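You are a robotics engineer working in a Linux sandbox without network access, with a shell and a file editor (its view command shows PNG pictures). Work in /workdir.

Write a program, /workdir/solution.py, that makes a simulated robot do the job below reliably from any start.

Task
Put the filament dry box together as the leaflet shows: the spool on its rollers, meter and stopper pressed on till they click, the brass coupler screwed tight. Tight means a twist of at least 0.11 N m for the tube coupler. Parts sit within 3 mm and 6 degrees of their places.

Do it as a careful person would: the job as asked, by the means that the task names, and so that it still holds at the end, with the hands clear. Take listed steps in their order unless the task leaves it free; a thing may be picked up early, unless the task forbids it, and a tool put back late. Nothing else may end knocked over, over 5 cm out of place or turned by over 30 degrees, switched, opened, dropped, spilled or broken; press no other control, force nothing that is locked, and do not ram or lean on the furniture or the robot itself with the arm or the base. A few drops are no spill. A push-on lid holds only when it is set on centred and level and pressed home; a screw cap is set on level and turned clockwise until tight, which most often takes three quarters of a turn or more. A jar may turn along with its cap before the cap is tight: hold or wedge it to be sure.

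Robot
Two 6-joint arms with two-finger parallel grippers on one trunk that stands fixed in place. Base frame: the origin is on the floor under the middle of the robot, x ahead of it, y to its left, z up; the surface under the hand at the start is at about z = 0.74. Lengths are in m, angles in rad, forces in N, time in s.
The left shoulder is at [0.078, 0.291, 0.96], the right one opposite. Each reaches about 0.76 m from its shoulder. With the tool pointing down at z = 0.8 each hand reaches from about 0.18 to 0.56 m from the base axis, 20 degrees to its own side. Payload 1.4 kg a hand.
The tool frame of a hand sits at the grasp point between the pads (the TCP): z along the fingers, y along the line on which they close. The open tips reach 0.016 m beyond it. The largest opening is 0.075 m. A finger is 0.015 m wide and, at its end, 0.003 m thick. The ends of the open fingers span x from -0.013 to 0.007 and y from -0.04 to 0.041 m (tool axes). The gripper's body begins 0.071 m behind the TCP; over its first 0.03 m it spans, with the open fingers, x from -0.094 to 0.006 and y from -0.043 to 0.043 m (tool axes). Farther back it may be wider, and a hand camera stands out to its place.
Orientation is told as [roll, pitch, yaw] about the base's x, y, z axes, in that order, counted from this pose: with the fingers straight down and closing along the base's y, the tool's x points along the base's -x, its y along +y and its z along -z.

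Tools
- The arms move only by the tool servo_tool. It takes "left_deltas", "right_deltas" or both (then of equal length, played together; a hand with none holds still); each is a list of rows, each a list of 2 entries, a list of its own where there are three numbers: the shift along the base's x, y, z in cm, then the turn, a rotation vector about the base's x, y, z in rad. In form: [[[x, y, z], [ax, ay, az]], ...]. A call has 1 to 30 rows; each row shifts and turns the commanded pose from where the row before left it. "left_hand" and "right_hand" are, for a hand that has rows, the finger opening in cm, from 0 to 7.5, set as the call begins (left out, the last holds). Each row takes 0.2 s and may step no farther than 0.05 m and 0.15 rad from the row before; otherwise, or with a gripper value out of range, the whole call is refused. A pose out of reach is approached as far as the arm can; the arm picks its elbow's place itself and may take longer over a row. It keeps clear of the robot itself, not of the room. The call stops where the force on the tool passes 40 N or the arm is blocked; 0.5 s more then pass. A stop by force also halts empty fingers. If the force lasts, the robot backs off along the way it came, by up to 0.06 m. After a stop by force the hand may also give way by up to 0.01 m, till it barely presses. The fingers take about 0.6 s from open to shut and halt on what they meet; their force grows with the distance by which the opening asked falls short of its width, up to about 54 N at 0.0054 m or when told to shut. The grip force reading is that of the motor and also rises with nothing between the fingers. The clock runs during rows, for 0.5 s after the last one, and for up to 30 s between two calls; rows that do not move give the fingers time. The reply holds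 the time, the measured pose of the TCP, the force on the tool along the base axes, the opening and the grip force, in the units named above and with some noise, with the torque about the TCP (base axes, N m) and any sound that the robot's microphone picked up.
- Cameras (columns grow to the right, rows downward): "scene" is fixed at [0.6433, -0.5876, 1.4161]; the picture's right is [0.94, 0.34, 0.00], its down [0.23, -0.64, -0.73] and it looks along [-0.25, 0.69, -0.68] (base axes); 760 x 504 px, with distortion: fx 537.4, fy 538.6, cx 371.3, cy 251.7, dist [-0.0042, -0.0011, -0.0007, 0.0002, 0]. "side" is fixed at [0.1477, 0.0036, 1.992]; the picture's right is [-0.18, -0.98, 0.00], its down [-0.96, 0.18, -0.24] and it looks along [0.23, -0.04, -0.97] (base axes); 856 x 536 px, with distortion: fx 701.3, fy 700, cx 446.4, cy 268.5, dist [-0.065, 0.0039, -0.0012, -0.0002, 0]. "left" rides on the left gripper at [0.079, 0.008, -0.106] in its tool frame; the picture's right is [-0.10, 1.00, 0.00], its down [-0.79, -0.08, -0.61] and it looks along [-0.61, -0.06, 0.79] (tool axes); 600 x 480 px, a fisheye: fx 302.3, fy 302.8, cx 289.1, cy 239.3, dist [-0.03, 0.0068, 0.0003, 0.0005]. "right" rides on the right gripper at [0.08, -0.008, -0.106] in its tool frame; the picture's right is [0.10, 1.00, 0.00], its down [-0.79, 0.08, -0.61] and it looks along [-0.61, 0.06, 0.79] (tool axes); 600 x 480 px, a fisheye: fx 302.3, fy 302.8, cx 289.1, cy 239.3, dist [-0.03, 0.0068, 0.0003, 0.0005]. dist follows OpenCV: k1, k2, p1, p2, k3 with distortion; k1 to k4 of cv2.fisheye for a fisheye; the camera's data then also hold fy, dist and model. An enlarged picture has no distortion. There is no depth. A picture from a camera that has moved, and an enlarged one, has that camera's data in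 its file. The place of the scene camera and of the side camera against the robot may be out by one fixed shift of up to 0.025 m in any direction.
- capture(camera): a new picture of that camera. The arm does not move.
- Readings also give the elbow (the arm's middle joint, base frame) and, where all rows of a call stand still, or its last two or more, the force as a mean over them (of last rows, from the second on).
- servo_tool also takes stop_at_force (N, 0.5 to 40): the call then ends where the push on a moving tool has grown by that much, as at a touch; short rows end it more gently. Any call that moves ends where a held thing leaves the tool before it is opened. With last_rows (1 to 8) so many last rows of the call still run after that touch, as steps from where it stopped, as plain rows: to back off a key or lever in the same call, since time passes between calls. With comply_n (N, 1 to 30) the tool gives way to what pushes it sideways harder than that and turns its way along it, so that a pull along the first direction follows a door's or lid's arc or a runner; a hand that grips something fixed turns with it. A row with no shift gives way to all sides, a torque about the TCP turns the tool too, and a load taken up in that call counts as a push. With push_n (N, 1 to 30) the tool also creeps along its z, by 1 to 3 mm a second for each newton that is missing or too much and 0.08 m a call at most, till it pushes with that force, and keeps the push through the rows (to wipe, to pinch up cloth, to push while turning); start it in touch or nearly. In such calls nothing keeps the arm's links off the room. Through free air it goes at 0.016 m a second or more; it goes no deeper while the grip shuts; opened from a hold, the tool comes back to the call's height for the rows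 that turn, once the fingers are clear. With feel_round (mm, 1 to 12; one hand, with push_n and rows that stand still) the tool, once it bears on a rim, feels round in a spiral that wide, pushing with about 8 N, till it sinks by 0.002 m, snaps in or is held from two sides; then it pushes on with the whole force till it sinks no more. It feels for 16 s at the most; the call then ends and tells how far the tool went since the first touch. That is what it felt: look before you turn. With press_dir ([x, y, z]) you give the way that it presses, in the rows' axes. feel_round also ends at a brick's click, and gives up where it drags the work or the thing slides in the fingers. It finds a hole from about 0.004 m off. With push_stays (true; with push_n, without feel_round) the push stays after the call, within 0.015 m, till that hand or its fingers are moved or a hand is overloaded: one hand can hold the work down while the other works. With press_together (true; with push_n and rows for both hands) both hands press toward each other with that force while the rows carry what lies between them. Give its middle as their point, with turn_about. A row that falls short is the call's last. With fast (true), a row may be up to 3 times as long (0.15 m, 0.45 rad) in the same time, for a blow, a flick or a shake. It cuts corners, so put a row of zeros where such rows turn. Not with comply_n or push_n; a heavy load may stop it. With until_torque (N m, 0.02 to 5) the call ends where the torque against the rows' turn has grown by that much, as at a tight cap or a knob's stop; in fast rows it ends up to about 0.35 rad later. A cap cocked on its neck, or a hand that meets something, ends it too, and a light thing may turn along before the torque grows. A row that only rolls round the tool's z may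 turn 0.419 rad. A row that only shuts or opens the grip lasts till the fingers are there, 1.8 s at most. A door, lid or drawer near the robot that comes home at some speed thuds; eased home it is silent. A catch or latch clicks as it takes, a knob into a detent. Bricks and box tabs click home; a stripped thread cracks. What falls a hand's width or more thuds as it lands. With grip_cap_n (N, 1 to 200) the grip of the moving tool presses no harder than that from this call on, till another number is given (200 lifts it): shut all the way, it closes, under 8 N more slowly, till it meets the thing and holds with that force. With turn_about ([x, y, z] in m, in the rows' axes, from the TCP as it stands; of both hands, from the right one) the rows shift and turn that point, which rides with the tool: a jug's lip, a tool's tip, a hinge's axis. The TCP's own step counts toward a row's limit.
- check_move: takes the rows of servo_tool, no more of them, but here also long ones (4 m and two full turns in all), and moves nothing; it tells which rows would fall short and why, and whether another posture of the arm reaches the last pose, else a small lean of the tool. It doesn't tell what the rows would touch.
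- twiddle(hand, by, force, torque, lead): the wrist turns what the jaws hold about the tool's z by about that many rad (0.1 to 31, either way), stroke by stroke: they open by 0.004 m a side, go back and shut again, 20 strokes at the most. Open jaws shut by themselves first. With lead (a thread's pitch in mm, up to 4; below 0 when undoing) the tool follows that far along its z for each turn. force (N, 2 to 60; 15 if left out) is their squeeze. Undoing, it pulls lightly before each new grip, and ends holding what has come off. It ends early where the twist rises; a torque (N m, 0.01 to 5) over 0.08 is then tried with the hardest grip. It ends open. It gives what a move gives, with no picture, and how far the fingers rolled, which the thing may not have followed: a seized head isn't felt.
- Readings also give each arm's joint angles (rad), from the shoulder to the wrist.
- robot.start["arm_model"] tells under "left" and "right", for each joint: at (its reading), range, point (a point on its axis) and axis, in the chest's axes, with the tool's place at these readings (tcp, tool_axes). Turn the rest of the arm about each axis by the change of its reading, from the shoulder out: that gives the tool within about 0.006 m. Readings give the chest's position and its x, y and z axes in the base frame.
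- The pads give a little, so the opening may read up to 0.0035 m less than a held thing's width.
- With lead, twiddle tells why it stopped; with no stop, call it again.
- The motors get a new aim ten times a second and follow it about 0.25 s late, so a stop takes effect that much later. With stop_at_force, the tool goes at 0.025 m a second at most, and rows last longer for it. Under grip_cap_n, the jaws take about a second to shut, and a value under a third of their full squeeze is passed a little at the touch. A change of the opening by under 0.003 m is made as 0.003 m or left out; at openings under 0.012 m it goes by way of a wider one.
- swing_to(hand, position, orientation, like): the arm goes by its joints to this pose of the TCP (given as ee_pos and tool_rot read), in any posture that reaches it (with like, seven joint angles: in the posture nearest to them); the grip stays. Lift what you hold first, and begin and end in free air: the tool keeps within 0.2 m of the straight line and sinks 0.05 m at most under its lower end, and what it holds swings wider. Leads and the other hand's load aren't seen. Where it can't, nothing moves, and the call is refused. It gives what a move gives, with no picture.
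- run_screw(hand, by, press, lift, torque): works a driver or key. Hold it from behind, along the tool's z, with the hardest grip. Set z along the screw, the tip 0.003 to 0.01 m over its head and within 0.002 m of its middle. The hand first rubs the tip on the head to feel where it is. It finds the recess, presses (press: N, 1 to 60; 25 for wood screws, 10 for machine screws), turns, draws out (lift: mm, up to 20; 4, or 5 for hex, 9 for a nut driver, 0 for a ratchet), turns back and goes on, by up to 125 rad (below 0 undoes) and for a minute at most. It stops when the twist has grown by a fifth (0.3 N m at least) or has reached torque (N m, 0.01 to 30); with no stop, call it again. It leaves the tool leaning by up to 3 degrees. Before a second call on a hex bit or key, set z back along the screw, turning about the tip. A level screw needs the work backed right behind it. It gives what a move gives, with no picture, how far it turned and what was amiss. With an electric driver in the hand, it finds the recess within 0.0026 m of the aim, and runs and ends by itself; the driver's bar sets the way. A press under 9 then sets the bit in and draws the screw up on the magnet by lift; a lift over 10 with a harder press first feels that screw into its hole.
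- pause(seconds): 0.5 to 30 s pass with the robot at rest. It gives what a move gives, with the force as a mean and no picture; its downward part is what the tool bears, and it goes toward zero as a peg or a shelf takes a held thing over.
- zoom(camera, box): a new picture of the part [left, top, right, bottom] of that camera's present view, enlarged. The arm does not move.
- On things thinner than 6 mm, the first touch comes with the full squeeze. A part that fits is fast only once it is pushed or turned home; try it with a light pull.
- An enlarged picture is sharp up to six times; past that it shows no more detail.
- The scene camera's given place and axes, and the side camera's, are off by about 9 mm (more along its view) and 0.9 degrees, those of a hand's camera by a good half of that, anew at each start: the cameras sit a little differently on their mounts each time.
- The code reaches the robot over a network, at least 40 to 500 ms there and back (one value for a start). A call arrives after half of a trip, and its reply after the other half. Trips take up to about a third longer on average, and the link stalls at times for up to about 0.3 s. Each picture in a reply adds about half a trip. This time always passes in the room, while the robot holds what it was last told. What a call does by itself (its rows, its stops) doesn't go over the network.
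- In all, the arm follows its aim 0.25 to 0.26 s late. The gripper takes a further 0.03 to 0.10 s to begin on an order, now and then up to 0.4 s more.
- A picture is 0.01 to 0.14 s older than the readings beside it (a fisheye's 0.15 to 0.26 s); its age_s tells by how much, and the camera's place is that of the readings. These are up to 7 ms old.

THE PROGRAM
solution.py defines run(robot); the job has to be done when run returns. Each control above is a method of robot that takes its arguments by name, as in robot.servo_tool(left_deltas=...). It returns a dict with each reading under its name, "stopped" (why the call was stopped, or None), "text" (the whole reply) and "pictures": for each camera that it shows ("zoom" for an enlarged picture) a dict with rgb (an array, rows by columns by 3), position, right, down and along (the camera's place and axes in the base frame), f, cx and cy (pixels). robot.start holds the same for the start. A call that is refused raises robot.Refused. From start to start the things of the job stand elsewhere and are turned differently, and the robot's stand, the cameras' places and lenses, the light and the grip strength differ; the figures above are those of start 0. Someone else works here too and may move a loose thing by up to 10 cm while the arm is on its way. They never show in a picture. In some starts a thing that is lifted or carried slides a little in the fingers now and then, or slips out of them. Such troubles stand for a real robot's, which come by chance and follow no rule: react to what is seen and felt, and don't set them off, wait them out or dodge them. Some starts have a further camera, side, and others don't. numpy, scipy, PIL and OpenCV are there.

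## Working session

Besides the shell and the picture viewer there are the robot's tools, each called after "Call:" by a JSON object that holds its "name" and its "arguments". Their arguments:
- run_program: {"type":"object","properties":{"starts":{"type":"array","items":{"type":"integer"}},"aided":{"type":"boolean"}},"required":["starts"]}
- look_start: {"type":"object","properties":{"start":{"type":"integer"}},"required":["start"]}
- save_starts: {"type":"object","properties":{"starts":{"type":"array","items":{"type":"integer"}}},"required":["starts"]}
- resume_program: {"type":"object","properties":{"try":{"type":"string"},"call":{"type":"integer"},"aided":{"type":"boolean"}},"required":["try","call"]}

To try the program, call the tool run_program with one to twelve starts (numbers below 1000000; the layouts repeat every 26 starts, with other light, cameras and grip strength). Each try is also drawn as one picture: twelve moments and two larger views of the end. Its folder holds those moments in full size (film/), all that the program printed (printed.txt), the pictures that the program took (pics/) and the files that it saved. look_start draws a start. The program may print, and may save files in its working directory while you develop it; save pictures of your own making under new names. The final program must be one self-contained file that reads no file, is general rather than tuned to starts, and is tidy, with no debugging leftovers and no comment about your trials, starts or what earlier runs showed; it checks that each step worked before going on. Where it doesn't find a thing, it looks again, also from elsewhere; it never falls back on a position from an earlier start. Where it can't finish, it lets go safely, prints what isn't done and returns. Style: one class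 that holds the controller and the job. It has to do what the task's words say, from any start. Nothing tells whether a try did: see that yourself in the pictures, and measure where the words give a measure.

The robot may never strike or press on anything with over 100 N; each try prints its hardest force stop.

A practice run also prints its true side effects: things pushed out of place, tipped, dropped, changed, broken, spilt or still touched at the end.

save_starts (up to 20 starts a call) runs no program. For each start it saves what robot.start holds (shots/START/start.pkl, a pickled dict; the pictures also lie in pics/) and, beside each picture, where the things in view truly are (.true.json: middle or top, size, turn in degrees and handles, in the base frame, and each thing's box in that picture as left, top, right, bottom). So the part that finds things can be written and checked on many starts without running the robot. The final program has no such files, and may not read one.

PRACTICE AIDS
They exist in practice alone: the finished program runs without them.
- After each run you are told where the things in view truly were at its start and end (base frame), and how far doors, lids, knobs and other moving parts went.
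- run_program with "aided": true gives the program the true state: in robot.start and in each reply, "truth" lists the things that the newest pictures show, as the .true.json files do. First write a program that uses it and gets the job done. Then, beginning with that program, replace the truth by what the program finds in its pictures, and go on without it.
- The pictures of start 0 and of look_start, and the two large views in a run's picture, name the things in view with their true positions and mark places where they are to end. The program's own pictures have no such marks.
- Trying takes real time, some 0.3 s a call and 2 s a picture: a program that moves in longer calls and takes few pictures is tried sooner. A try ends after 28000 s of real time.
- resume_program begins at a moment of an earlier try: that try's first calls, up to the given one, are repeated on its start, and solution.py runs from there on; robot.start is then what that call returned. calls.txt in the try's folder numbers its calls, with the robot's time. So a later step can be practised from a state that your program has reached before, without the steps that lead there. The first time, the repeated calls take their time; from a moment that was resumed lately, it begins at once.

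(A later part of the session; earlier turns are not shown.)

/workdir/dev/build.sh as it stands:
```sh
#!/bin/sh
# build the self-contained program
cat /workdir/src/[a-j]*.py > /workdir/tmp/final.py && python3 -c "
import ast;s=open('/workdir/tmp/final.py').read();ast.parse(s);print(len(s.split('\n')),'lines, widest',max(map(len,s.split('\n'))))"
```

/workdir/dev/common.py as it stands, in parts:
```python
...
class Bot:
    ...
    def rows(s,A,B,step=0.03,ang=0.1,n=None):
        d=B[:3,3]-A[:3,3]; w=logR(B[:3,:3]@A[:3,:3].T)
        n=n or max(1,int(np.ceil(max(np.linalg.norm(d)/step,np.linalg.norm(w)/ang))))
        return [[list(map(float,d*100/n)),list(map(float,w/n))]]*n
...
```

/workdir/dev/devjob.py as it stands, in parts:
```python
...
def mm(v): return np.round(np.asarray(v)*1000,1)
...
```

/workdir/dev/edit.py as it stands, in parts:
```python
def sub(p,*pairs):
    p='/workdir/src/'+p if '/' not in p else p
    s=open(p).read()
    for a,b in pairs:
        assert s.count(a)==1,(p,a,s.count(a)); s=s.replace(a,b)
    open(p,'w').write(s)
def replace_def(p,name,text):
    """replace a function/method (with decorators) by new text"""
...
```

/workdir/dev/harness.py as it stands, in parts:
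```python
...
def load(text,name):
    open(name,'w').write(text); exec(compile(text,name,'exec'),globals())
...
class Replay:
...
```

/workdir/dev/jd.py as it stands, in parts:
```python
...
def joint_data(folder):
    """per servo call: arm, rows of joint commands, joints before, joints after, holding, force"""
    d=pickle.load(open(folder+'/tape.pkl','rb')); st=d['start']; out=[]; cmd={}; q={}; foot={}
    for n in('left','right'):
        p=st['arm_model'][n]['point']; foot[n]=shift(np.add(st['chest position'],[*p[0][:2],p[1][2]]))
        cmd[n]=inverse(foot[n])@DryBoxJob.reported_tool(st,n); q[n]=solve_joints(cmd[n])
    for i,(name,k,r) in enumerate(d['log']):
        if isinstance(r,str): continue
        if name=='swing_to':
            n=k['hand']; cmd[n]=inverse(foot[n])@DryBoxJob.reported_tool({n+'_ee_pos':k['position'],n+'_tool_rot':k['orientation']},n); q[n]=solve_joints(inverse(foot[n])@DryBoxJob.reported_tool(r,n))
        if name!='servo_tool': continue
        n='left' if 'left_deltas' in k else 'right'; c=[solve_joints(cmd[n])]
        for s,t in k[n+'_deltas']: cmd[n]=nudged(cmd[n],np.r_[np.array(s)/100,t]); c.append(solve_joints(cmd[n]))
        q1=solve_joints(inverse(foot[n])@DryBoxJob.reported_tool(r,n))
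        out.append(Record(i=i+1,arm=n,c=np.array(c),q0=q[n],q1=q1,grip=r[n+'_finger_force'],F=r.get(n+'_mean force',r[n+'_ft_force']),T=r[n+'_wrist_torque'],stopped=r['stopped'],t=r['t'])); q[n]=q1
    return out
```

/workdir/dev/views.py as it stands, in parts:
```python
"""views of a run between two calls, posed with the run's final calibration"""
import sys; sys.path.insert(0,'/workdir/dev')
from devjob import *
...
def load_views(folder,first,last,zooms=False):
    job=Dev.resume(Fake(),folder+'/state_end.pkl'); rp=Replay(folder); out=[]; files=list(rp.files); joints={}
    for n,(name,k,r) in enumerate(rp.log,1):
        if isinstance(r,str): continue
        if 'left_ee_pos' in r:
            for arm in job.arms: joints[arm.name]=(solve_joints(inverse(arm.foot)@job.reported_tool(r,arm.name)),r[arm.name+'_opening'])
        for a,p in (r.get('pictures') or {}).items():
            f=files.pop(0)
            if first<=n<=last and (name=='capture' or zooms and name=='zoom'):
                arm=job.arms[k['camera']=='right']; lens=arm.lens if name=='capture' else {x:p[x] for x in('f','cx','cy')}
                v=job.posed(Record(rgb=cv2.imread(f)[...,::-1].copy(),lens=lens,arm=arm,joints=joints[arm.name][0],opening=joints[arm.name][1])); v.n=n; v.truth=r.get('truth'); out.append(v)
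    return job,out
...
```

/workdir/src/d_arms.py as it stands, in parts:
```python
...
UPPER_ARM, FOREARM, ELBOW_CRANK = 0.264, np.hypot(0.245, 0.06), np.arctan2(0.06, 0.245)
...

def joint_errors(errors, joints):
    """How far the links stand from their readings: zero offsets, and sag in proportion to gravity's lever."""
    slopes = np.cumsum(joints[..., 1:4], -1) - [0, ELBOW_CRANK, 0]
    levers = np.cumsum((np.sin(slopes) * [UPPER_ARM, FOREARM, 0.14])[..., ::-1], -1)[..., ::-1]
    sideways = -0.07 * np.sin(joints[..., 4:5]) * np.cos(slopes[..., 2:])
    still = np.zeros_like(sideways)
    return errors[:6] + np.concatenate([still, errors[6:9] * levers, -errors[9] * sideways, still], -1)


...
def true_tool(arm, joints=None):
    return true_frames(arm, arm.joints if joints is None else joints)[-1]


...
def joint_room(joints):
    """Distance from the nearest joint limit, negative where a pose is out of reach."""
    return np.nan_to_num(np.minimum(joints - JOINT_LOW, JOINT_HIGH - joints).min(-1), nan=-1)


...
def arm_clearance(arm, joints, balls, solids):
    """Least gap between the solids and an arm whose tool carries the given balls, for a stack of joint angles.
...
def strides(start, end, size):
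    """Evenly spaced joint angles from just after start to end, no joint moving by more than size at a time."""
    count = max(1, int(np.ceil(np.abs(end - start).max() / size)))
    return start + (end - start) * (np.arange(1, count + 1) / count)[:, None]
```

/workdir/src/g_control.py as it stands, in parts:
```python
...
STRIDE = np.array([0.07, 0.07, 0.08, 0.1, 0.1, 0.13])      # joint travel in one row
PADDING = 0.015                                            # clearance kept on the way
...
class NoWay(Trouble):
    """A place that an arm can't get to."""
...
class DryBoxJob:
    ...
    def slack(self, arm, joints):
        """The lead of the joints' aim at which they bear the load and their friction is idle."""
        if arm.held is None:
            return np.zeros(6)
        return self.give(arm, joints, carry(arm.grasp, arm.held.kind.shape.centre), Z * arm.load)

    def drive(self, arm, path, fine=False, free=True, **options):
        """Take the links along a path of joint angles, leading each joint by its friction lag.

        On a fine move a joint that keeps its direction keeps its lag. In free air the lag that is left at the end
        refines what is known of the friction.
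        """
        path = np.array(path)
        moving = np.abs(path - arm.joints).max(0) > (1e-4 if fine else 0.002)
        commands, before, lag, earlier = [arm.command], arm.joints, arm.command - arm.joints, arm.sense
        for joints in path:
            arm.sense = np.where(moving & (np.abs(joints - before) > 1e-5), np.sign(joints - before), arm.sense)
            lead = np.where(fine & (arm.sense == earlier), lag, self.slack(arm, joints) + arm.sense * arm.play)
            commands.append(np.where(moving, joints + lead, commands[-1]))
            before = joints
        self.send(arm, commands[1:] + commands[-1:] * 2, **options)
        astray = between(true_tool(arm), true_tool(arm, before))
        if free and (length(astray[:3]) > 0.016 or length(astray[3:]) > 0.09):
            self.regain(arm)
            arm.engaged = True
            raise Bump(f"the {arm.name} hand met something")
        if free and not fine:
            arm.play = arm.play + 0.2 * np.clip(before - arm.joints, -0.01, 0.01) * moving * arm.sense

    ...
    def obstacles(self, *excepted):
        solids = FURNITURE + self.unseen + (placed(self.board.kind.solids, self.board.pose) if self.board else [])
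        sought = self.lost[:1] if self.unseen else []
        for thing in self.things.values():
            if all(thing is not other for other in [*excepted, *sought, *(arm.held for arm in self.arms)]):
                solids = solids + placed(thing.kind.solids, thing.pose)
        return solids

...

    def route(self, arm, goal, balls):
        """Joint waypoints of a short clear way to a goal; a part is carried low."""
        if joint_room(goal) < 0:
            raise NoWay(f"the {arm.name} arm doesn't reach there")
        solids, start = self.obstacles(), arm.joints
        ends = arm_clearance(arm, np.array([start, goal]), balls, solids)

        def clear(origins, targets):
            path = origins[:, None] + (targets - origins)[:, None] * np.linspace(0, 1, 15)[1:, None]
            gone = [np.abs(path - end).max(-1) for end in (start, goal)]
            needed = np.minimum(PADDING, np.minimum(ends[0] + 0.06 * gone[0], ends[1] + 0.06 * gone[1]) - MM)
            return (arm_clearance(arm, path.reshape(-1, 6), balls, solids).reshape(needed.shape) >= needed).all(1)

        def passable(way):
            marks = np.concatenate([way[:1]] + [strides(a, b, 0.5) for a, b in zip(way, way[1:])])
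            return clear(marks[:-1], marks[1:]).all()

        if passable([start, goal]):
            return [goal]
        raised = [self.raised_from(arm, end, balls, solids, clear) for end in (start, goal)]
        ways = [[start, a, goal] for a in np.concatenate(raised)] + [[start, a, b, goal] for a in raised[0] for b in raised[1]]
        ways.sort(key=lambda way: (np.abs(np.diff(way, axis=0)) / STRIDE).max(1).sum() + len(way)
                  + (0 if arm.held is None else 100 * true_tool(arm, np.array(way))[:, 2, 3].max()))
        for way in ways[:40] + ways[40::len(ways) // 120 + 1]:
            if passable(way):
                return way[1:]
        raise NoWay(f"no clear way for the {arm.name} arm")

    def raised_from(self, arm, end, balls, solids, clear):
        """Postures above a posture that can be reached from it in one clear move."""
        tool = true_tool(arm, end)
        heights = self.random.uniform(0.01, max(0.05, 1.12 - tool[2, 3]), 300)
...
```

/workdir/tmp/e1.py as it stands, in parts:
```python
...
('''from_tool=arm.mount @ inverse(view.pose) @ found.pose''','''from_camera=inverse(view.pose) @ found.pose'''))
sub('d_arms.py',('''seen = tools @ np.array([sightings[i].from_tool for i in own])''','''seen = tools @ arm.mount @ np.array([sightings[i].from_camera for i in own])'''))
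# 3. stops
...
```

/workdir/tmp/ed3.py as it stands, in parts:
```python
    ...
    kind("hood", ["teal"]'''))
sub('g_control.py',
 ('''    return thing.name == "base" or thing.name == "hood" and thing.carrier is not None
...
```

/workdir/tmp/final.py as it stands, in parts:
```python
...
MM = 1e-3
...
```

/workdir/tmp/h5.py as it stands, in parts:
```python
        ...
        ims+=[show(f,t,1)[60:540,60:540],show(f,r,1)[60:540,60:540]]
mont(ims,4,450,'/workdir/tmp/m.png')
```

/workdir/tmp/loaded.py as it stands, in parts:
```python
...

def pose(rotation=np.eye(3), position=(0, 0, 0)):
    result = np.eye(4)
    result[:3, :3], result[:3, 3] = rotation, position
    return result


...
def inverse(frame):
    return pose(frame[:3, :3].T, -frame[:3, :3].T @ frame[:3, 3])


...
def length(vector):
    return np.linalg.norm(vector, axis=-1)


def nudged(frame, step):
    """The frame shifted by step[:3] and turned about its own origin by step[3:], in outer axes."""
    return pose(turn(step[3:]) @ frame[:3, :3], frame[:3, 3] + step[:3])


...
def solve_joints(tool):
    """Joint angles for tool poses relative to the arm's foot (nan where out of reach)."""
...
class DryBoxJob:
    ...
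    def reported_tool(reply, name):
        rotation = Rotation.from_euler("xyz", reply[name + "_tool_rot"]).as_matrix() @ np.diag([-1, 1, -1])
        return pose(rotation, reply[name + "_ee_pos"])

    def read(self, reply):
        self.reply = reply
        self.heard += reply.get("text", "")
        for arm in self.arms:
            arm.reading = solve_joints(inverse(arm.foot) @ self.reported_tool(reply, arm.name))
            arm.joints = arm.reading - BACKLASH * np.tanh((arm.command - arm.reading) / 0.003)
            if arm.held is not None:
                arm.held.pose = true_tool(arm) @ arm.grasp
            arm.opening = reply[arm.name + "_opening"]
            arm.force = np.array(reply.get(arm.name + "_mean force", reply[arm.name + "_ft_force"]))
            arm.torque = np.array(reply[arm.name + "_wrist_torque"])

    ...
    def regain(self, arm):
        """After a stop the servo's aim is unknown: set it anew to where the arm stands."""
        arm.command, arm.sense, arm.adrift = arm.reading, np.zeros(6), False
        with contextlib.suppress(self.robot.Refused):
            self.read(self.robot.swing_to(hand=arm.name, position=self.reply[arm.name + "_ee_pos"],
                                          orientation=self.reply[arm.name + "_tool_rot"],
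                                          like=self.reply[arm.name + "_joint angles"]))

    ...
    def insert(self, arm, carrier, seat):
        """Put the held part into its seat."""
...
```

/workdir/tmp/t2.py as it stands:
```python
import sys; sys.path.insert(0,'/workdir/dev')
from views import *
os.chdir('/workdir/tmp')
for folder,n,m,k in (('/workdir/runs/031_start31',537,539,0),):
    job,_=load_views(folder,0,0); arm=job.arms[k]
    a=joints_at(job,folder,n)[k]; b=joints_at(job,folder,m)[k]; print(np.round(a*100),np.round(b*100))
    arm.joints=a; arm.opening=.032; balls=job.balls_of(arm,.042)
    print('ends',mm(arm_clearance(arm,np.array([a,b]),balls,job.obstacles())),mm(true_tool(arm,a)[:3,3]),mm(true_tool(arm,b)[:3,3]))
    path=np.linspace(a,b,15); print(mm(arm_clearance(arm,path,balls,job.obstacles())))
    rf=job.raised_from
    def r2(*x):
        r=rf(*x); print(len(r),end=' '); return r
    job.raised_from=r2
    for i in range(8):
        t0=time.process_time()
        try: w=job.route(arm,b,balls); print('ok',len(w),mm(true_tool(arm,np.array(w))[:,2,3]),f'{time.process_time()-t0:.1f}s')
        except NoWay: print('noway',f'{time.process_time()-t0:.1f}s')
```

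```bash
cd /workdir; cat > dev/calls.py <<'EOF'
"""show calls of a tape: calls.py folder first last arm"""
import sys; sys.path.insert(0,'/workdir/dev')
from views import *
folder=sys.argv[1]; a,b=map(int,sys.argv[2:4]); k=int(sys.argv[4])
job,_=load_views(folder,0,0); arm=job.arms[k]; rp=Replay(folder)
for n,(name,kw,r) in enumerate(rp.log,1):
    if a<=n<=b and not isinstance(r,str) and 'left_ee_pos' in r:
        q=solve_joints(inverse(arm.foot)@job.reported_tool(r,arm.name)); rows=kw.get(arm.name+'_deltas')
        print(n,name,len(rows or []),'sum',np.round(np.sum(rows,0).ravel()*[10,10,10,1000,1000,1000]) if rows else '','pos',mm(r[arm.name+'_ee_pos']),'q',np.round(q*100),'F',r[arm.name+'_ft_force'],r['stopped'] or '')
EOF
python3 dev/calls.py /workdir/runs/031_start35 93 104 1; echo; python3 dev/calls.py /workdir/runs/031_start34 538 546 1; echo;  python3 dev/calls.py /workdir/runs/031_start42 346 354 1
```

```text
94 servo_tool 30 sum [120. 246.  -0. 166.  29. -20.] pos [562.9  74.6 816.7] q [ 61. 121.  66.  67.  -6.  72.] F [-6.3, -5.6, 0.1] 
95 servo_tool 2 sum [0. 0. 0. 0. 0. 0.] pos [562.7  74.7 816.4] q [ 61. 121.  66.  67.  -6.  72.] F [-7.5, -5.3, -0.1] 
98 servo_tool 5 sum [ 14.   3.  -3.   8. -60. -21.] pos [571.2  79.6 818. ] q [ 61. 123.  64.  65.  -7.  73.] F [-3.8, -3.4, 1.0] 
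99 swing_to 0 sum  pos [571.3  79.  818.6] q [ 61. 123.  64.  64.  -7.  73.] F [-0.5, -1.2, -0.6] 
100 servo_tool 8 sum [ -2.  -1.  22. -10.  14.   0.] pos [567.5  76.2 830.5] q [ 61. 125.  54.  76.  -7.  73.] F [-5.0, -3.6, -1.6] 
101 swing_to 0 sum  pos [567.2  75.3 830. ] q [ 61. 124.  56.  74.  -7.  73.] F [-1.8, -1.5, -0.6] 
102 servo_tool 4 sum [ -2.  -2.  -1. -10.  14.  -0.] pos [565.7  74.4 830.3] q [ 61. 126.  52.  78.  -7.  73.] F [-4.9, -3.6, 0.3] 
104 servo_tool 26 sum [-144. -127.  -28. -311. -147.  820.] pos [416.3 -54.2 789.1] q [ 59.  58. 190.  19.   8. -16.] F [3.4, 2.9, -1.6] 

538 servo_tool 0 sum  pos [ 236.5 -494.7  982.2] q [-80.  15. 166. 136.  -5.  -0.] F [2.0, -1.0, 0.6] 
539 servo_tool 30 sum [107. 636. -26. 355.  16. 142.] pos [337.8 135.  963.7] q [ 83.  90.  69. 138.  28. 151.] F [-5.3, -5.6, -2.0] 
540 servo_tool 11 sum [-111.   61. -162. -191.  199.  -21.] pos [232.9 202.9 809.2] q [107. 116.  80. 117.  31. 179.] F [-0.3, -1.0, 1.8] 
542 servo_tool 4 sum [ -4.   7.  -7.  76. -23.  -5.] pos [224.  201.6 771.7] q [108. 115.  98.  98.  33. 182.] F [3.4, 3.6, -1.2] 
543 swing_to 0 sum  pos [225.  201.6 770.9] q [107. 115.  98.  98.  33. 181.] F [1.3, 1.3, -0.4] 
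544 servo_tool 2 sum [ 2. -0. -1.  2. -2.  1.] pos [225.7 201.4 770.8] q [107. 115.  98.  98.  32. 181.] F [-0.6, 0.6, -0.4] 
545 servo_tool 1 sum [0. 0. 0. 0. 0. 0.] pos [225.5 201.5 770.8] q [107. 115.  98.  98.  32. 181.] F [0.0, -0.8, 0.5] 
546 servo_tool 10 sum [ 17. -11.  52.  10.  -8.   5.] pos [235.5 185.8 799.6] q [104. 111.  95. 110.  32. 177.] F [-1.2, 0.7, -1.8] 

347 servo_tool 3 sum [ 4.  3. -6.  7. -7. -2.] pos [464.7 101.4 909.4] q [ 66.  85. 103.  69.  61. -77.] F [-2.6, -3.2, 1.3] 
348 servo_tool 3 sum [ -3.  -3.  -1. -15.   8.  11.] pos [465.3 101.7 909.4] q [ 66.  85. 103.  69.  61. -77.] F [-2.1, -3.1, 1.9] 
349 servo_tool 3 sum [-1. -1.  1. -5.  6.  1.] pos [465.1 101.7 909.4] q [ 66.  84. 103.  69.  61. -77.] F [-5.7, -5.4, 0.8] 
350 servo_tool 1 sum [0. 0. 0. 0. 0. 0.] pos [464.5 101.9 909.5] q [ 66.  85. 103.  69.  61. -77.] F [-1.9, -3.2, 1.2] 
351 servo_tool 9 sum [  6.   5.  48.  41. -52.   0.] pos [461.9  97.4 923.9] q [ 66.  84.  98.  78.  59. -77.] F [-4.4, -2.7, -4.5] 
352 swing_to 0 sum  pos [461.7  96.3 922.9] q [ 66.  84.  98.  78.  58. -77.] F [0.0, 0.1, -1.8] 
353 servo_tool 8 sum [  4.   3.  33.  11. -14.   0.] pos [460.7  94.8 949. ] q [ 66.  85.  84.  92.  58. -77.] F [-6.6, -5.1, -4.8] 
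```

```bash
cd /workdir; cat > tmp/lag.py <<'EOF'
import sys; sys.path.insert(0,'/workdir/dev')
from views import *
import matplotlib; matplotlib.use('Agg'); import matplotlib.pyplot as plt
runs=sys.argv[1:]; fig,ax=plt.subplots(len(runs),4,figsize=(16,2.6*len(runs)))
ALL={}
for i,run in enumerate(runs):
    folder='/workdir/runs/'+run; job,_=load_views(folder,0,0); rp=Replay(folder)
    for arm in job.arms:
        T=job.reported_tool(rp.start,arm.name); cmd=T.copy(); q=solve_joints(inverse(arm.foot)@T); D=[]
        for n,(name,kw,r) in enumerate(rp.log,1):
            if isinstance(r,str) or 'left_ee_pos' not in r: continue
            T=job.reported_tool(r,arm.name); q1=solve_joints(inverse(arm.foot)@T); rows=kw.get(arm.name+'_deltas') or []
            cs=[solve_joints(inverse(arm.foot)@cmd)]
            for d,w in rows: cmd=nudged(cmd,np.r_[np.array(d)/100,w]); cs.append(solve_joints(inverse(arm.foot)@cmd))
            if name=='swing_to' and kw['hand']==arm.name: cmd=pose(Rotation.from_euler('xyz',kw['orientation']).as_matrix()@np.diag([-1,1,-1]),kw['position'])
            elif len(rows)>2 and length(rows[-1][0])<1e-6:
                cs=np.array(cs); last=cs[-1]-cs[max(0,len(cs)-6)]; s=np.sign(last); ok=(np.abs(q1-q)>.01)&(np.abs(last)>.01)&(np.sign(q1-q)==s)
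                sl=np.cumsum(q1[1:4])-[0,ELBOW_CRANK,0]; lev=np.cumsum((np.sin(sl)*[UPPER_ARM,FOREARM,.14])[::-1])[::-1]
                if r[arm.name+'_finger_force']<3: D.append(np.r_[np.where(ok,s,0),cs[-1]-q1,lev,q1])
            q=q1
        D=np.array(D); ALL[run,arm.name]=D
        for j,(jj,l) in enumerate(((0,0),(1,0),(2,1),(3,2))):
            for s,c in((1,'r'),(-1,'b')):
                m=D[:,jj]==s; ax[i,j].plot(D[m,12+l],D[m,6+jj]*1000,c+('.' if arm.side>0 else 'x'),ms=4)
            ax[i,j].set_ylim(-55,55); ax[i,j].grid(True); ax[i,j].set_title(f'{run} joint {jj}',fontsize=8)
pickle.dump(ALL,open('/workdir/tmp/lags.pkl','wb'))
plt.tight_layout(); plt.savefig('/workdir/tmp/m.png',dpi=80)
EOF
python3 tmp/lag.py 031_start34 031_start35 031_start42 031_start27 031_start51
```

```text
Traceback (most recent call last):
  File "/workdir/tmp/lag.py", line 3, in <module>
    import matplotlib; matplotlib.use('Agg'); import matplotlib.pyplot as plt
    ^^^^^^^^^^^^^^^^^
ModuleNotFoundError: No module named 'matplotlib'
```

View /workdir/tmp/m.png

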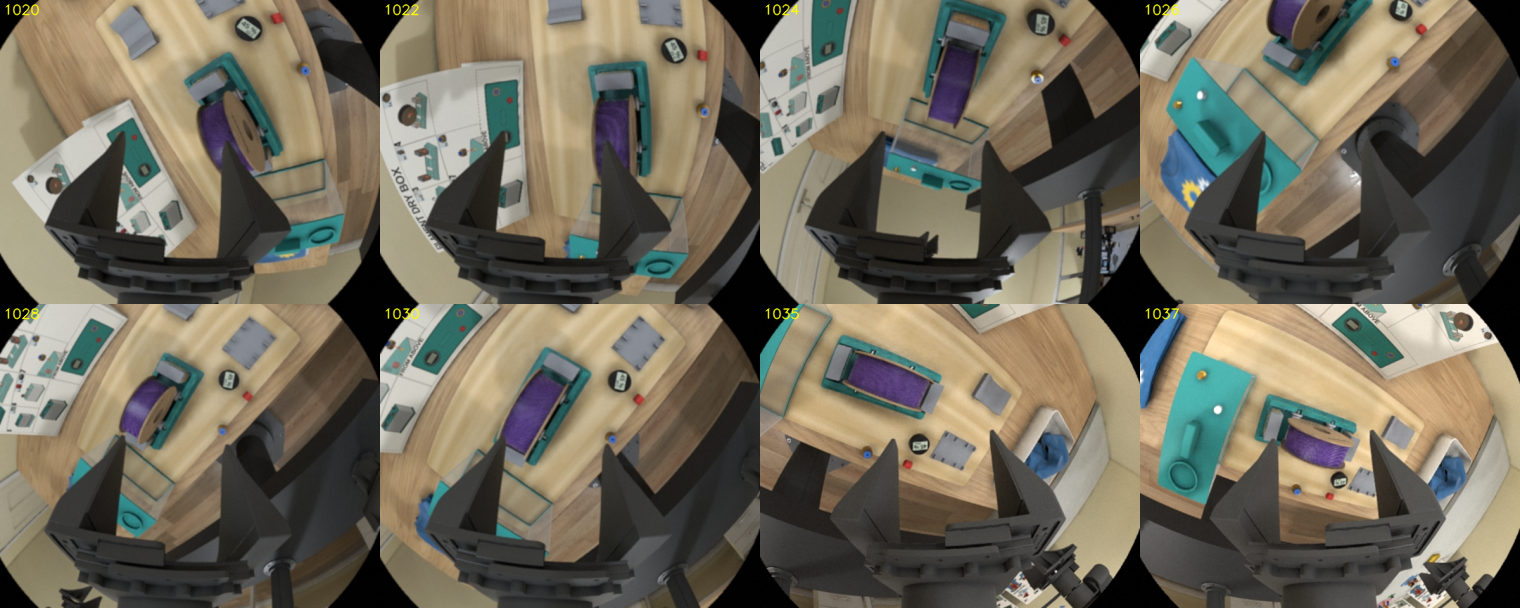

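```bash
cd /workdir; python3 - <<'EOF'
s=open('tmp/lag.py').read()
s=s.replace("import matplotlib; matplotlib.use('Agg'); import matplotlib.pyplot as plt\n","").replace("; fig,ax=plt.subplots(len(runs),4,figsize=(16,2.6*len(runs)))","")
i=s.index("        for j,(jj,l)")
s=s[:i]+'''        out=[]
        for jj,l in ((0,0),(1,0),(2,1),(3,2)):
            m=(D[:,jj]!=0)&(np.abs(D[:,6+jj])<.07)
            if m.sum()<12: continue
            sg=D[m,jj]; lv=D[m,12+l]; y=D[m,6+jj]*1000; A=np.c_[sg,sg*np.abs(lv),np.ones(m.sum()),lv]; w=np.ones(len(y))
            for _ in range(8):
                c=np.linalg.lstsq(A*w[:,None],y*w,rcond=None)[0]; e=y-A@c; w=1/np.sqrt(1+(e/4)**2)
            e0=y-sg*np.median(y*sg)
            out.append(f'j{jj} n{m.sum()} {np.round(c).astype(int)} rms {np.percentile(np.abs(e0),80):.1f}->{np.percentile(np.abs(e),80):.1f}')
        print(run[-2:],arm.name[0],' | '.join(out))
pickle.dump(ALL,open('/workdir/tmp/lags.pkl','wb'))
'''
open('tmp/lag.py','w').write(s)
EOF
python3 tmp/lag.py 031_start34 031_start35 031_start42 031_start27 031_start51 031_start31 031_start46
```

```text
34 l j0 n22 [6 2 1 0] rms 2.5->2.7 | j1 n24 [ -4  79   5 -26] rms 6.8->3.2 | j2 n30 [ 9 22 -1 -8] rms 7.6->4.8 | j3 n25 [ 12  19   1 -41] rms 4.1->3.7
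34 r j0 n74 [ 7  0 -6 16] rms 4.8->3.6 | j1 n78 [ 3 59 -6 -1] rms 10.7->6.9 | j2 n96 [13  9 -4  9] rms 6.3->5.3 | j3 n93 [  14    9    0 -100] rms 8.7->7.8
35 l j0 n40 [10 -5  1 -3] rms 2.8->2.6 | j1 n38 [-2 68 -5  5] rms 8.9->4.5 | j2 n39 [ -1  65  15 -71] rms 9.5->7.6 | j3 n43 [12 58 -2 38] rms 6.4->6.1
35 r j0 n78 [ 14 -12   4  -9] rms 2.8->2.3 | j1 n82 [  5  50  11 -42] rms 17.9->6.1 | j2 n86 [ 24 -29 -42 163] rms 19.1->13.2 | j3 n106 [ 12  43  -3 -65] rms 14.5->10.1
42 l j0 n38 [ 12 -13  -4   6] rms 4.8->3.7 | j1 n32 [-2 70 -2 -4] rms 7.8->7.2 | j2 n32 [-15 122  -1 -10] rms 11.6->11.3 | j3 n24 [  6 158   5 -57] rms 8.8->6.7
42 r j0 n79 [ 12 -14  12 -23] rms 6.6->5.3 | j1 n102 [-9 86 -4 -5] rms 10.1->8.1 | j2 n86 [  6  53 -12  25] rms 16.8->15.5 | j3 n103 [ 13  70   4 -83] rms 13.6->12.7
27 l j0 n26 [ 10 -10   4  -9] rms 3.6->3.1 | j1 n29 [  3  49   0 -19] rms 12.2->7.2 | j2 n52 [ -31  171   43 -143] rms 15.2->14.8 | j3 n51 [ 10 120  -1  39] rms 9.2->8.4
27 r j0 n26 [ 6 -1 -2 -2] rms 4.5->3.4 | j1 n32 [  1  64   2 -21] rms 9.2->4.7 | j2 n28 [16  8  0 -7] rms 6.0->5.6 | j3 n33 [11 72 -2 -1] rms 6.4->6.2
51 l 
51 r j0 n63 [ 8 -7 -2  2] rms 3.7->3.7 | j1 n67 [ 4 51 -1 -6] rms 9.8->7.9 | j2 n81 [ -2  63 -16  52] rms 18.1->18.1 | j3 n100 [  7 122  -1 -14] rms 12.7->11.6
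31 l j0 n34 [ 12 -12  -6  18] rms 4.3->4.7 | j1 n40 [  6  43   8 -25] rms 9.5->7.0 | j2 n56 [ 13  14 -11  27] rms 11.5->10.1 | j3 n50 [14 25 -2  5] rms 11.2->12.8
31 r j0 n17 [11 -2 -3 16] rms 5.5->2.3 | j1 n20 [  4  52   8 -36] rms 13.6->4.1 | j2 n20 [ 9 28 -5 22] rms 5.3->5.6 | j3 n24 [ 10 160  -5 115] rms 7.0->7.0
46 l j0 n12 [-13  65 -19  63] rms 2.8->2.4
46 r j0 n65 [ 8  4 -2 11] rms 7.3->4.4 | j1 n77 [ 8 42 -2  4] rms 8.7->7.4 | j2 n84 [ 11  19  -6 -11] rms 18.1->16.5 | j3 n90 [13 28  2 -7] rms 12.8->12.8
```

```bash
cd /workdir; ls tmp/dump_*; cat > tmp/lag2.py <<'EOF'
import sys; sys.path.insert(0,'/workdir/dev')
from devjob import *
G=[]
for f in sorted(glob.glob('/workdir/tmp/dump_0*.pkl')):
    D=pickle.load(open(f,'rb'))['drives']
    for name in('left','right'):
        R=[]
        for d in D:
            if d['arm']!=name or not d['free'] or d['fine']: continue
            q=d['j1']; sl=np.cumsum(q[1:4])-[0,ELBOW_CRANK,0]; lev=np.cumsum((np.sin(sl)*[UPPER_ARM,FOREARM,.14])[::-1])[::-1]
            ok=(np.abs(d['j1']-d['j0'])>.012)&(np.sign(d['j1']-d['j0'])==d['sense1'])
            R.append(np.r_[np.where(ok,d['sense1'],0),d['c1']-d['j1']-d['slack'],lev,d['load'],d['rows']])
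        if len(R)>25: G.append((f[-10:-4]+name[0],np.array(R)))
for jj,l in((0,0),(1,0),(2,1),(3,2),(4,2),(5,2)):
    rows=[]
    for tag,R in G:
        m=R[:,jj]!=0; sg=R[m,jj]; lv=R[m,12+l]; y=R[m,6+jj]*1000; k=np.median(y*sg); rows.append(np.c_[sg,lv,y/k,np.full(m.sum(),k),R[m,15],R[m,16]])
    X_=np.concatenate(rows); sg,lv,y,k,load,nr=X_.T
    A=np.c_[sg,sg*np.abs(lv),np.ones(len(y)),lv,sg*load,sg*(nr>12)]; w=np.ones(len(y))
    for _ in range(8):
        c=np.linalg.lstsq(A*w[:,None],y*w,rcond=None)[0]; e=y-A@c; w=1/np.sqrt(1+(e/.25)**2)
    print(jj,len(y),'k',np.round([r[0,3] for r in rows]),np.round(c*100),'lever',np.round(np.percentile(np.abs(lv),[5,50,95])*100),'p80/95',np.percentile(np.abs((y-sg)*k),[80,95]).round(1),np.percentile(np.abs(e*k),[80,95]).round(1))
EOF
python3 tmp/lag2.py
```

```text
tmp/dump_029_11.pkl
tmp/dump_029_15.pkl
tmp/dump_029_17.pkl
tmp/dump_029_18.pkl
tmp/dump_029_19.pkl
tmp/dump_029_20.pkl
tmp/dump_029_24.pkl
tmp/dump_030_19.pkl
0 846 k [11. 10. 11. 11.  9. 10. 12.  9. 11. 12.  9. 10. 11. 11.] [121. -53.   7. -11.   1.  -3.] lever [24. 37. 49.] p80/95 [3.6 6.8] [3.5 6.7]
1 1048 k [26. 22. 24. 23. 25. 24. 22. 23. 24. 22. 23. 23. 21. 22.] [ 17. 240.   8. -63.   3.  -5.] lever [24. 38. 49.] p80/95 [ 9.  15.1] [ 6.9 10.9]
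2 1159 k [13. 15. 17. 16. 15. 19. 19. 16. 16. 15. 16. 14. 15. 16.] [ 65. 168. -16. -24.  -0.  -2.] lever [18. 26. 31.] p80/95 [11.6 19.7] [11.1 18.8]
3 1188 k [13. 14. 15. 12. 12. 18. 13. 15. 13. 12. 14. 12. 15. 11.] [ 95. 364.   1. -33.   4.  -8.] lever [0. 2. 7.] p80/95 [ 8.8 15.4] [ 8.5 14.8]
4 782 k [17. 16. 15. 16. 15. 18. 14. 20. 18. 15. 18. 18. 18. 17.] [101.  97.  -3.  24.  -2.  -4.] lever [0. 2. 7.] p80/95 [4.9 7.8] [4.8 7.6]
5 872 k [15. 13. 13. 16. 13. 15. 16. 15. 16. 15. 13. 13. 13. 15.] [ 98.  91.   3. -43.  -4.   3.] lever [0. 2. 7.] p80/95 [4.4 7.3] [4.5 7. ]
```

```bash
cd /workdir; cat > tmp/ed4.py <<'EOF'
import sys; sys.path.insert(0,'/workdir/dev')
from edit import *
replace_def('d_arms.py','joint_errors','''
def gravity_levers(joints):
    """How far the arm reaches out from the shoulder, from the elbow and from the wrist."""
    slopes = np.cumsum(joints[..., 1:4], -1) - [0, ELBOW_CRANK, 0]
    return np.cumsum((np.sin(slopes) * [UPPER_ARM, FOREARM, 0.14])[..., ::-1], -1)[..., ::-1]


def joint_errors(errors, joints):
    """How far the links stand from their readings: zero offsets, and sag in proportion to gravity's lever."""
    sideways = -0.07 * np.sin(joints[..., 4:5]) * np.cos(joints[..., 1:4].sum(-1, keepdims=True))
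    still = np.zeros_like(sideways)
    return errors[:6] + np.concatenate([still, errors[6:9] * gravity_levers(joints), -errors[9] * sideways, still], -1)


def friction_lag(arm, joints):
    """How far the joints trail their command the way that they last moved; the shoulder the more, the more it bears."""
    shares, lever = arm.sense.copy(), gravity_levers(joints)[0]
    shares[1] = shares[1] * (0.17 + 2.4 * lever) + 0.08 - 0.63 * lever
    return shares * arm.play
''')
sub('g_control.py',
 ("self.slack(arm, joints) + arm.sense * arm.play)","self.slack(arm, joints) + friction_lag(arm, joints))"),
 ("length(astray[:3]) > 0.016","length(astray[:3]) > 0.019"))
replace_def('g_control.py','route','''
    def route(self, arm, goal, balls):
        """Joint waypoints of a short clear way to a goal; a part is carried low."""
        def clear(origins, targets):
            path = origins[:, None] + (targets - origins)[:, None] * np.linspace(0, 1, 15)[1:, None]
            gone = [np.abs(path - end).max(-1) for end in (start, goal)]
            needed = np.minimum(padding, np.minimum(ends[0] + 0.06 * gone[0], ends[1] + 0.06 * gone[1]) - MM)
            return (arm_clearance(arm, path.reshape(-1, 6), balls, solids).reshape(needed.shape) >= needed).all(1)

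        def passable(way):
            marks = np.concatenate([way[:1]] + [strides(a, b, 0.5) for a, b in zip(way, way[1:])])
            return clear(marks[:-1], marks[1:]).all()

        def cost(way):
            height = 0 if arm.held is None else true_tool(arm, np.array(way))[:, 2, 3].max()
            return (np.abs(np.diff(way, axis=0)) / STRIDE).max(1).sum() + len(way) + 100 * height

        if joint_room(goal) < 0:
            raise NoWay(f"the {arm.name} arm doesn't reach there")
        solids, start = self.obstacles(), arm.joints
        ends = arm_clearance(arm, np.array([start, goal]), balls, solids)
        for padding in (PADDING, PADDING, 0.7 * PADDING, 0.7 * PADDING):
            if passable([start, goal]):
                return [goal]
            first, last = (self.raised_from(arm, end, balls, solids, clear) for end in (start, goal))
            ways = sorted([[start, a, goal] for a in (*first, *last)] + [[start, a, b, goal] for a in first for b in last], key=cost)
            for way in ways[:40] + ways[40::len(ways) // 120 + 1]:
                if passable(way):
                    return way[1:]
        raise NoWay(f"no clear way for the {arm.name} arm")
''')
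EOF
python3 tmp/ed4.py; python3 - <<'EOF'
import sys; sys.path.insert(0,'/workdir/dev')
from views import *
import importlib.util
old={}; exec(''.join(open(f).read() for f in sorted(glob.glob('/workdir/bak/src_031/[a-d]*.py'))),old)
q=np.random.rand(5,6); e=np.random.rand(22)*.03
print(np.abs(old['joint_errors'](e,q)-joint_errors(e,q)).max())
EOF
python3 tmp/t2.py | tail -3; grep -n "def find" -A3 dev/devjob.py; dev/build.sh
```

```text
0.0
2 30 ok 2 [1082.1  963.9] 0.1s
2 30 ok 2 [1032.3  963.9] 0.1s
1 30 ok 2 [999.6 963.9] 0.2s
90:    def find(s,thing):
91-        s.log('FIND',thing.name,mm(thing.pose[:3,3])); super().find(thing); s.log('  found',mm(centre_of(thing)),'z-axis',thing.pose[:3,2].round(2).tolist(),[(t['centre'],t['tilt']) for t in s.robot.truth.get(thing.kind.name,[])])
92-    def grasp(s,plan):
93-        thing=plan.thing; t=thing.pose@plan.grip; s.log('TAKE',thing.name,plan.arm.name,f'cost {plan.cost:.2f} width {plan.width*1000:.0f} tilt {np.arccos(-t[2,2])/DEG:.0f} to {plan.carrier.name}'); super().grasp(plan)
2207 lines, widest 140
```

```bash
cd /workdir && ls && cat dev/build.sh && cat solution.py && wc -l src/*.py && ls runs | tail -12
```

```text
bak
dev
pics
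runs
shots
solution.py
src
start0
states
tmp
#!/bin/sh
# build the self-contained program
cat /workdir/src/[a-j]*.py > /workdir/tmp/final.py && python3 -c "
import ast;s=open('/workdir/tmp/final.py').read();ast.parse(s);print(len(s.split('\n')),'lines, widest',max(map(len,s.split('\n'))))"
import sys; sys.path.insert(0,'/workdir/dev')
from devjob import *
class X(Dev):
    def survey(s):
        r=super().survey(); s.save('survey'); return r
def run(robot):
    sys.stdout=open('log.txt','w',buffering=1)
    job=X(Tap(robot))
    try: job.run()
    except Exception: traceback.print_exc(file=sys.stdout)
    finally: job.robot.save(); job.save('end'); print('CPU',time.process_time())
   145 src/a_geometry.py
   253 src/b_fit.py
    85 src/c_models.py
   218 src/d_arms.py
   169 src/e_kinds.py
   174 src/f_search.py
   340 src/g_control.py
   239 src/h_survey.py
   313 src/i_hands.py
   270 src/j_job.py
  2206 total
030_start24
030_start25
030_start5
030_start7
031_start27
031_start31
031_start34
031_start35
031_start36
031_start42
031_start46
031_start51
```

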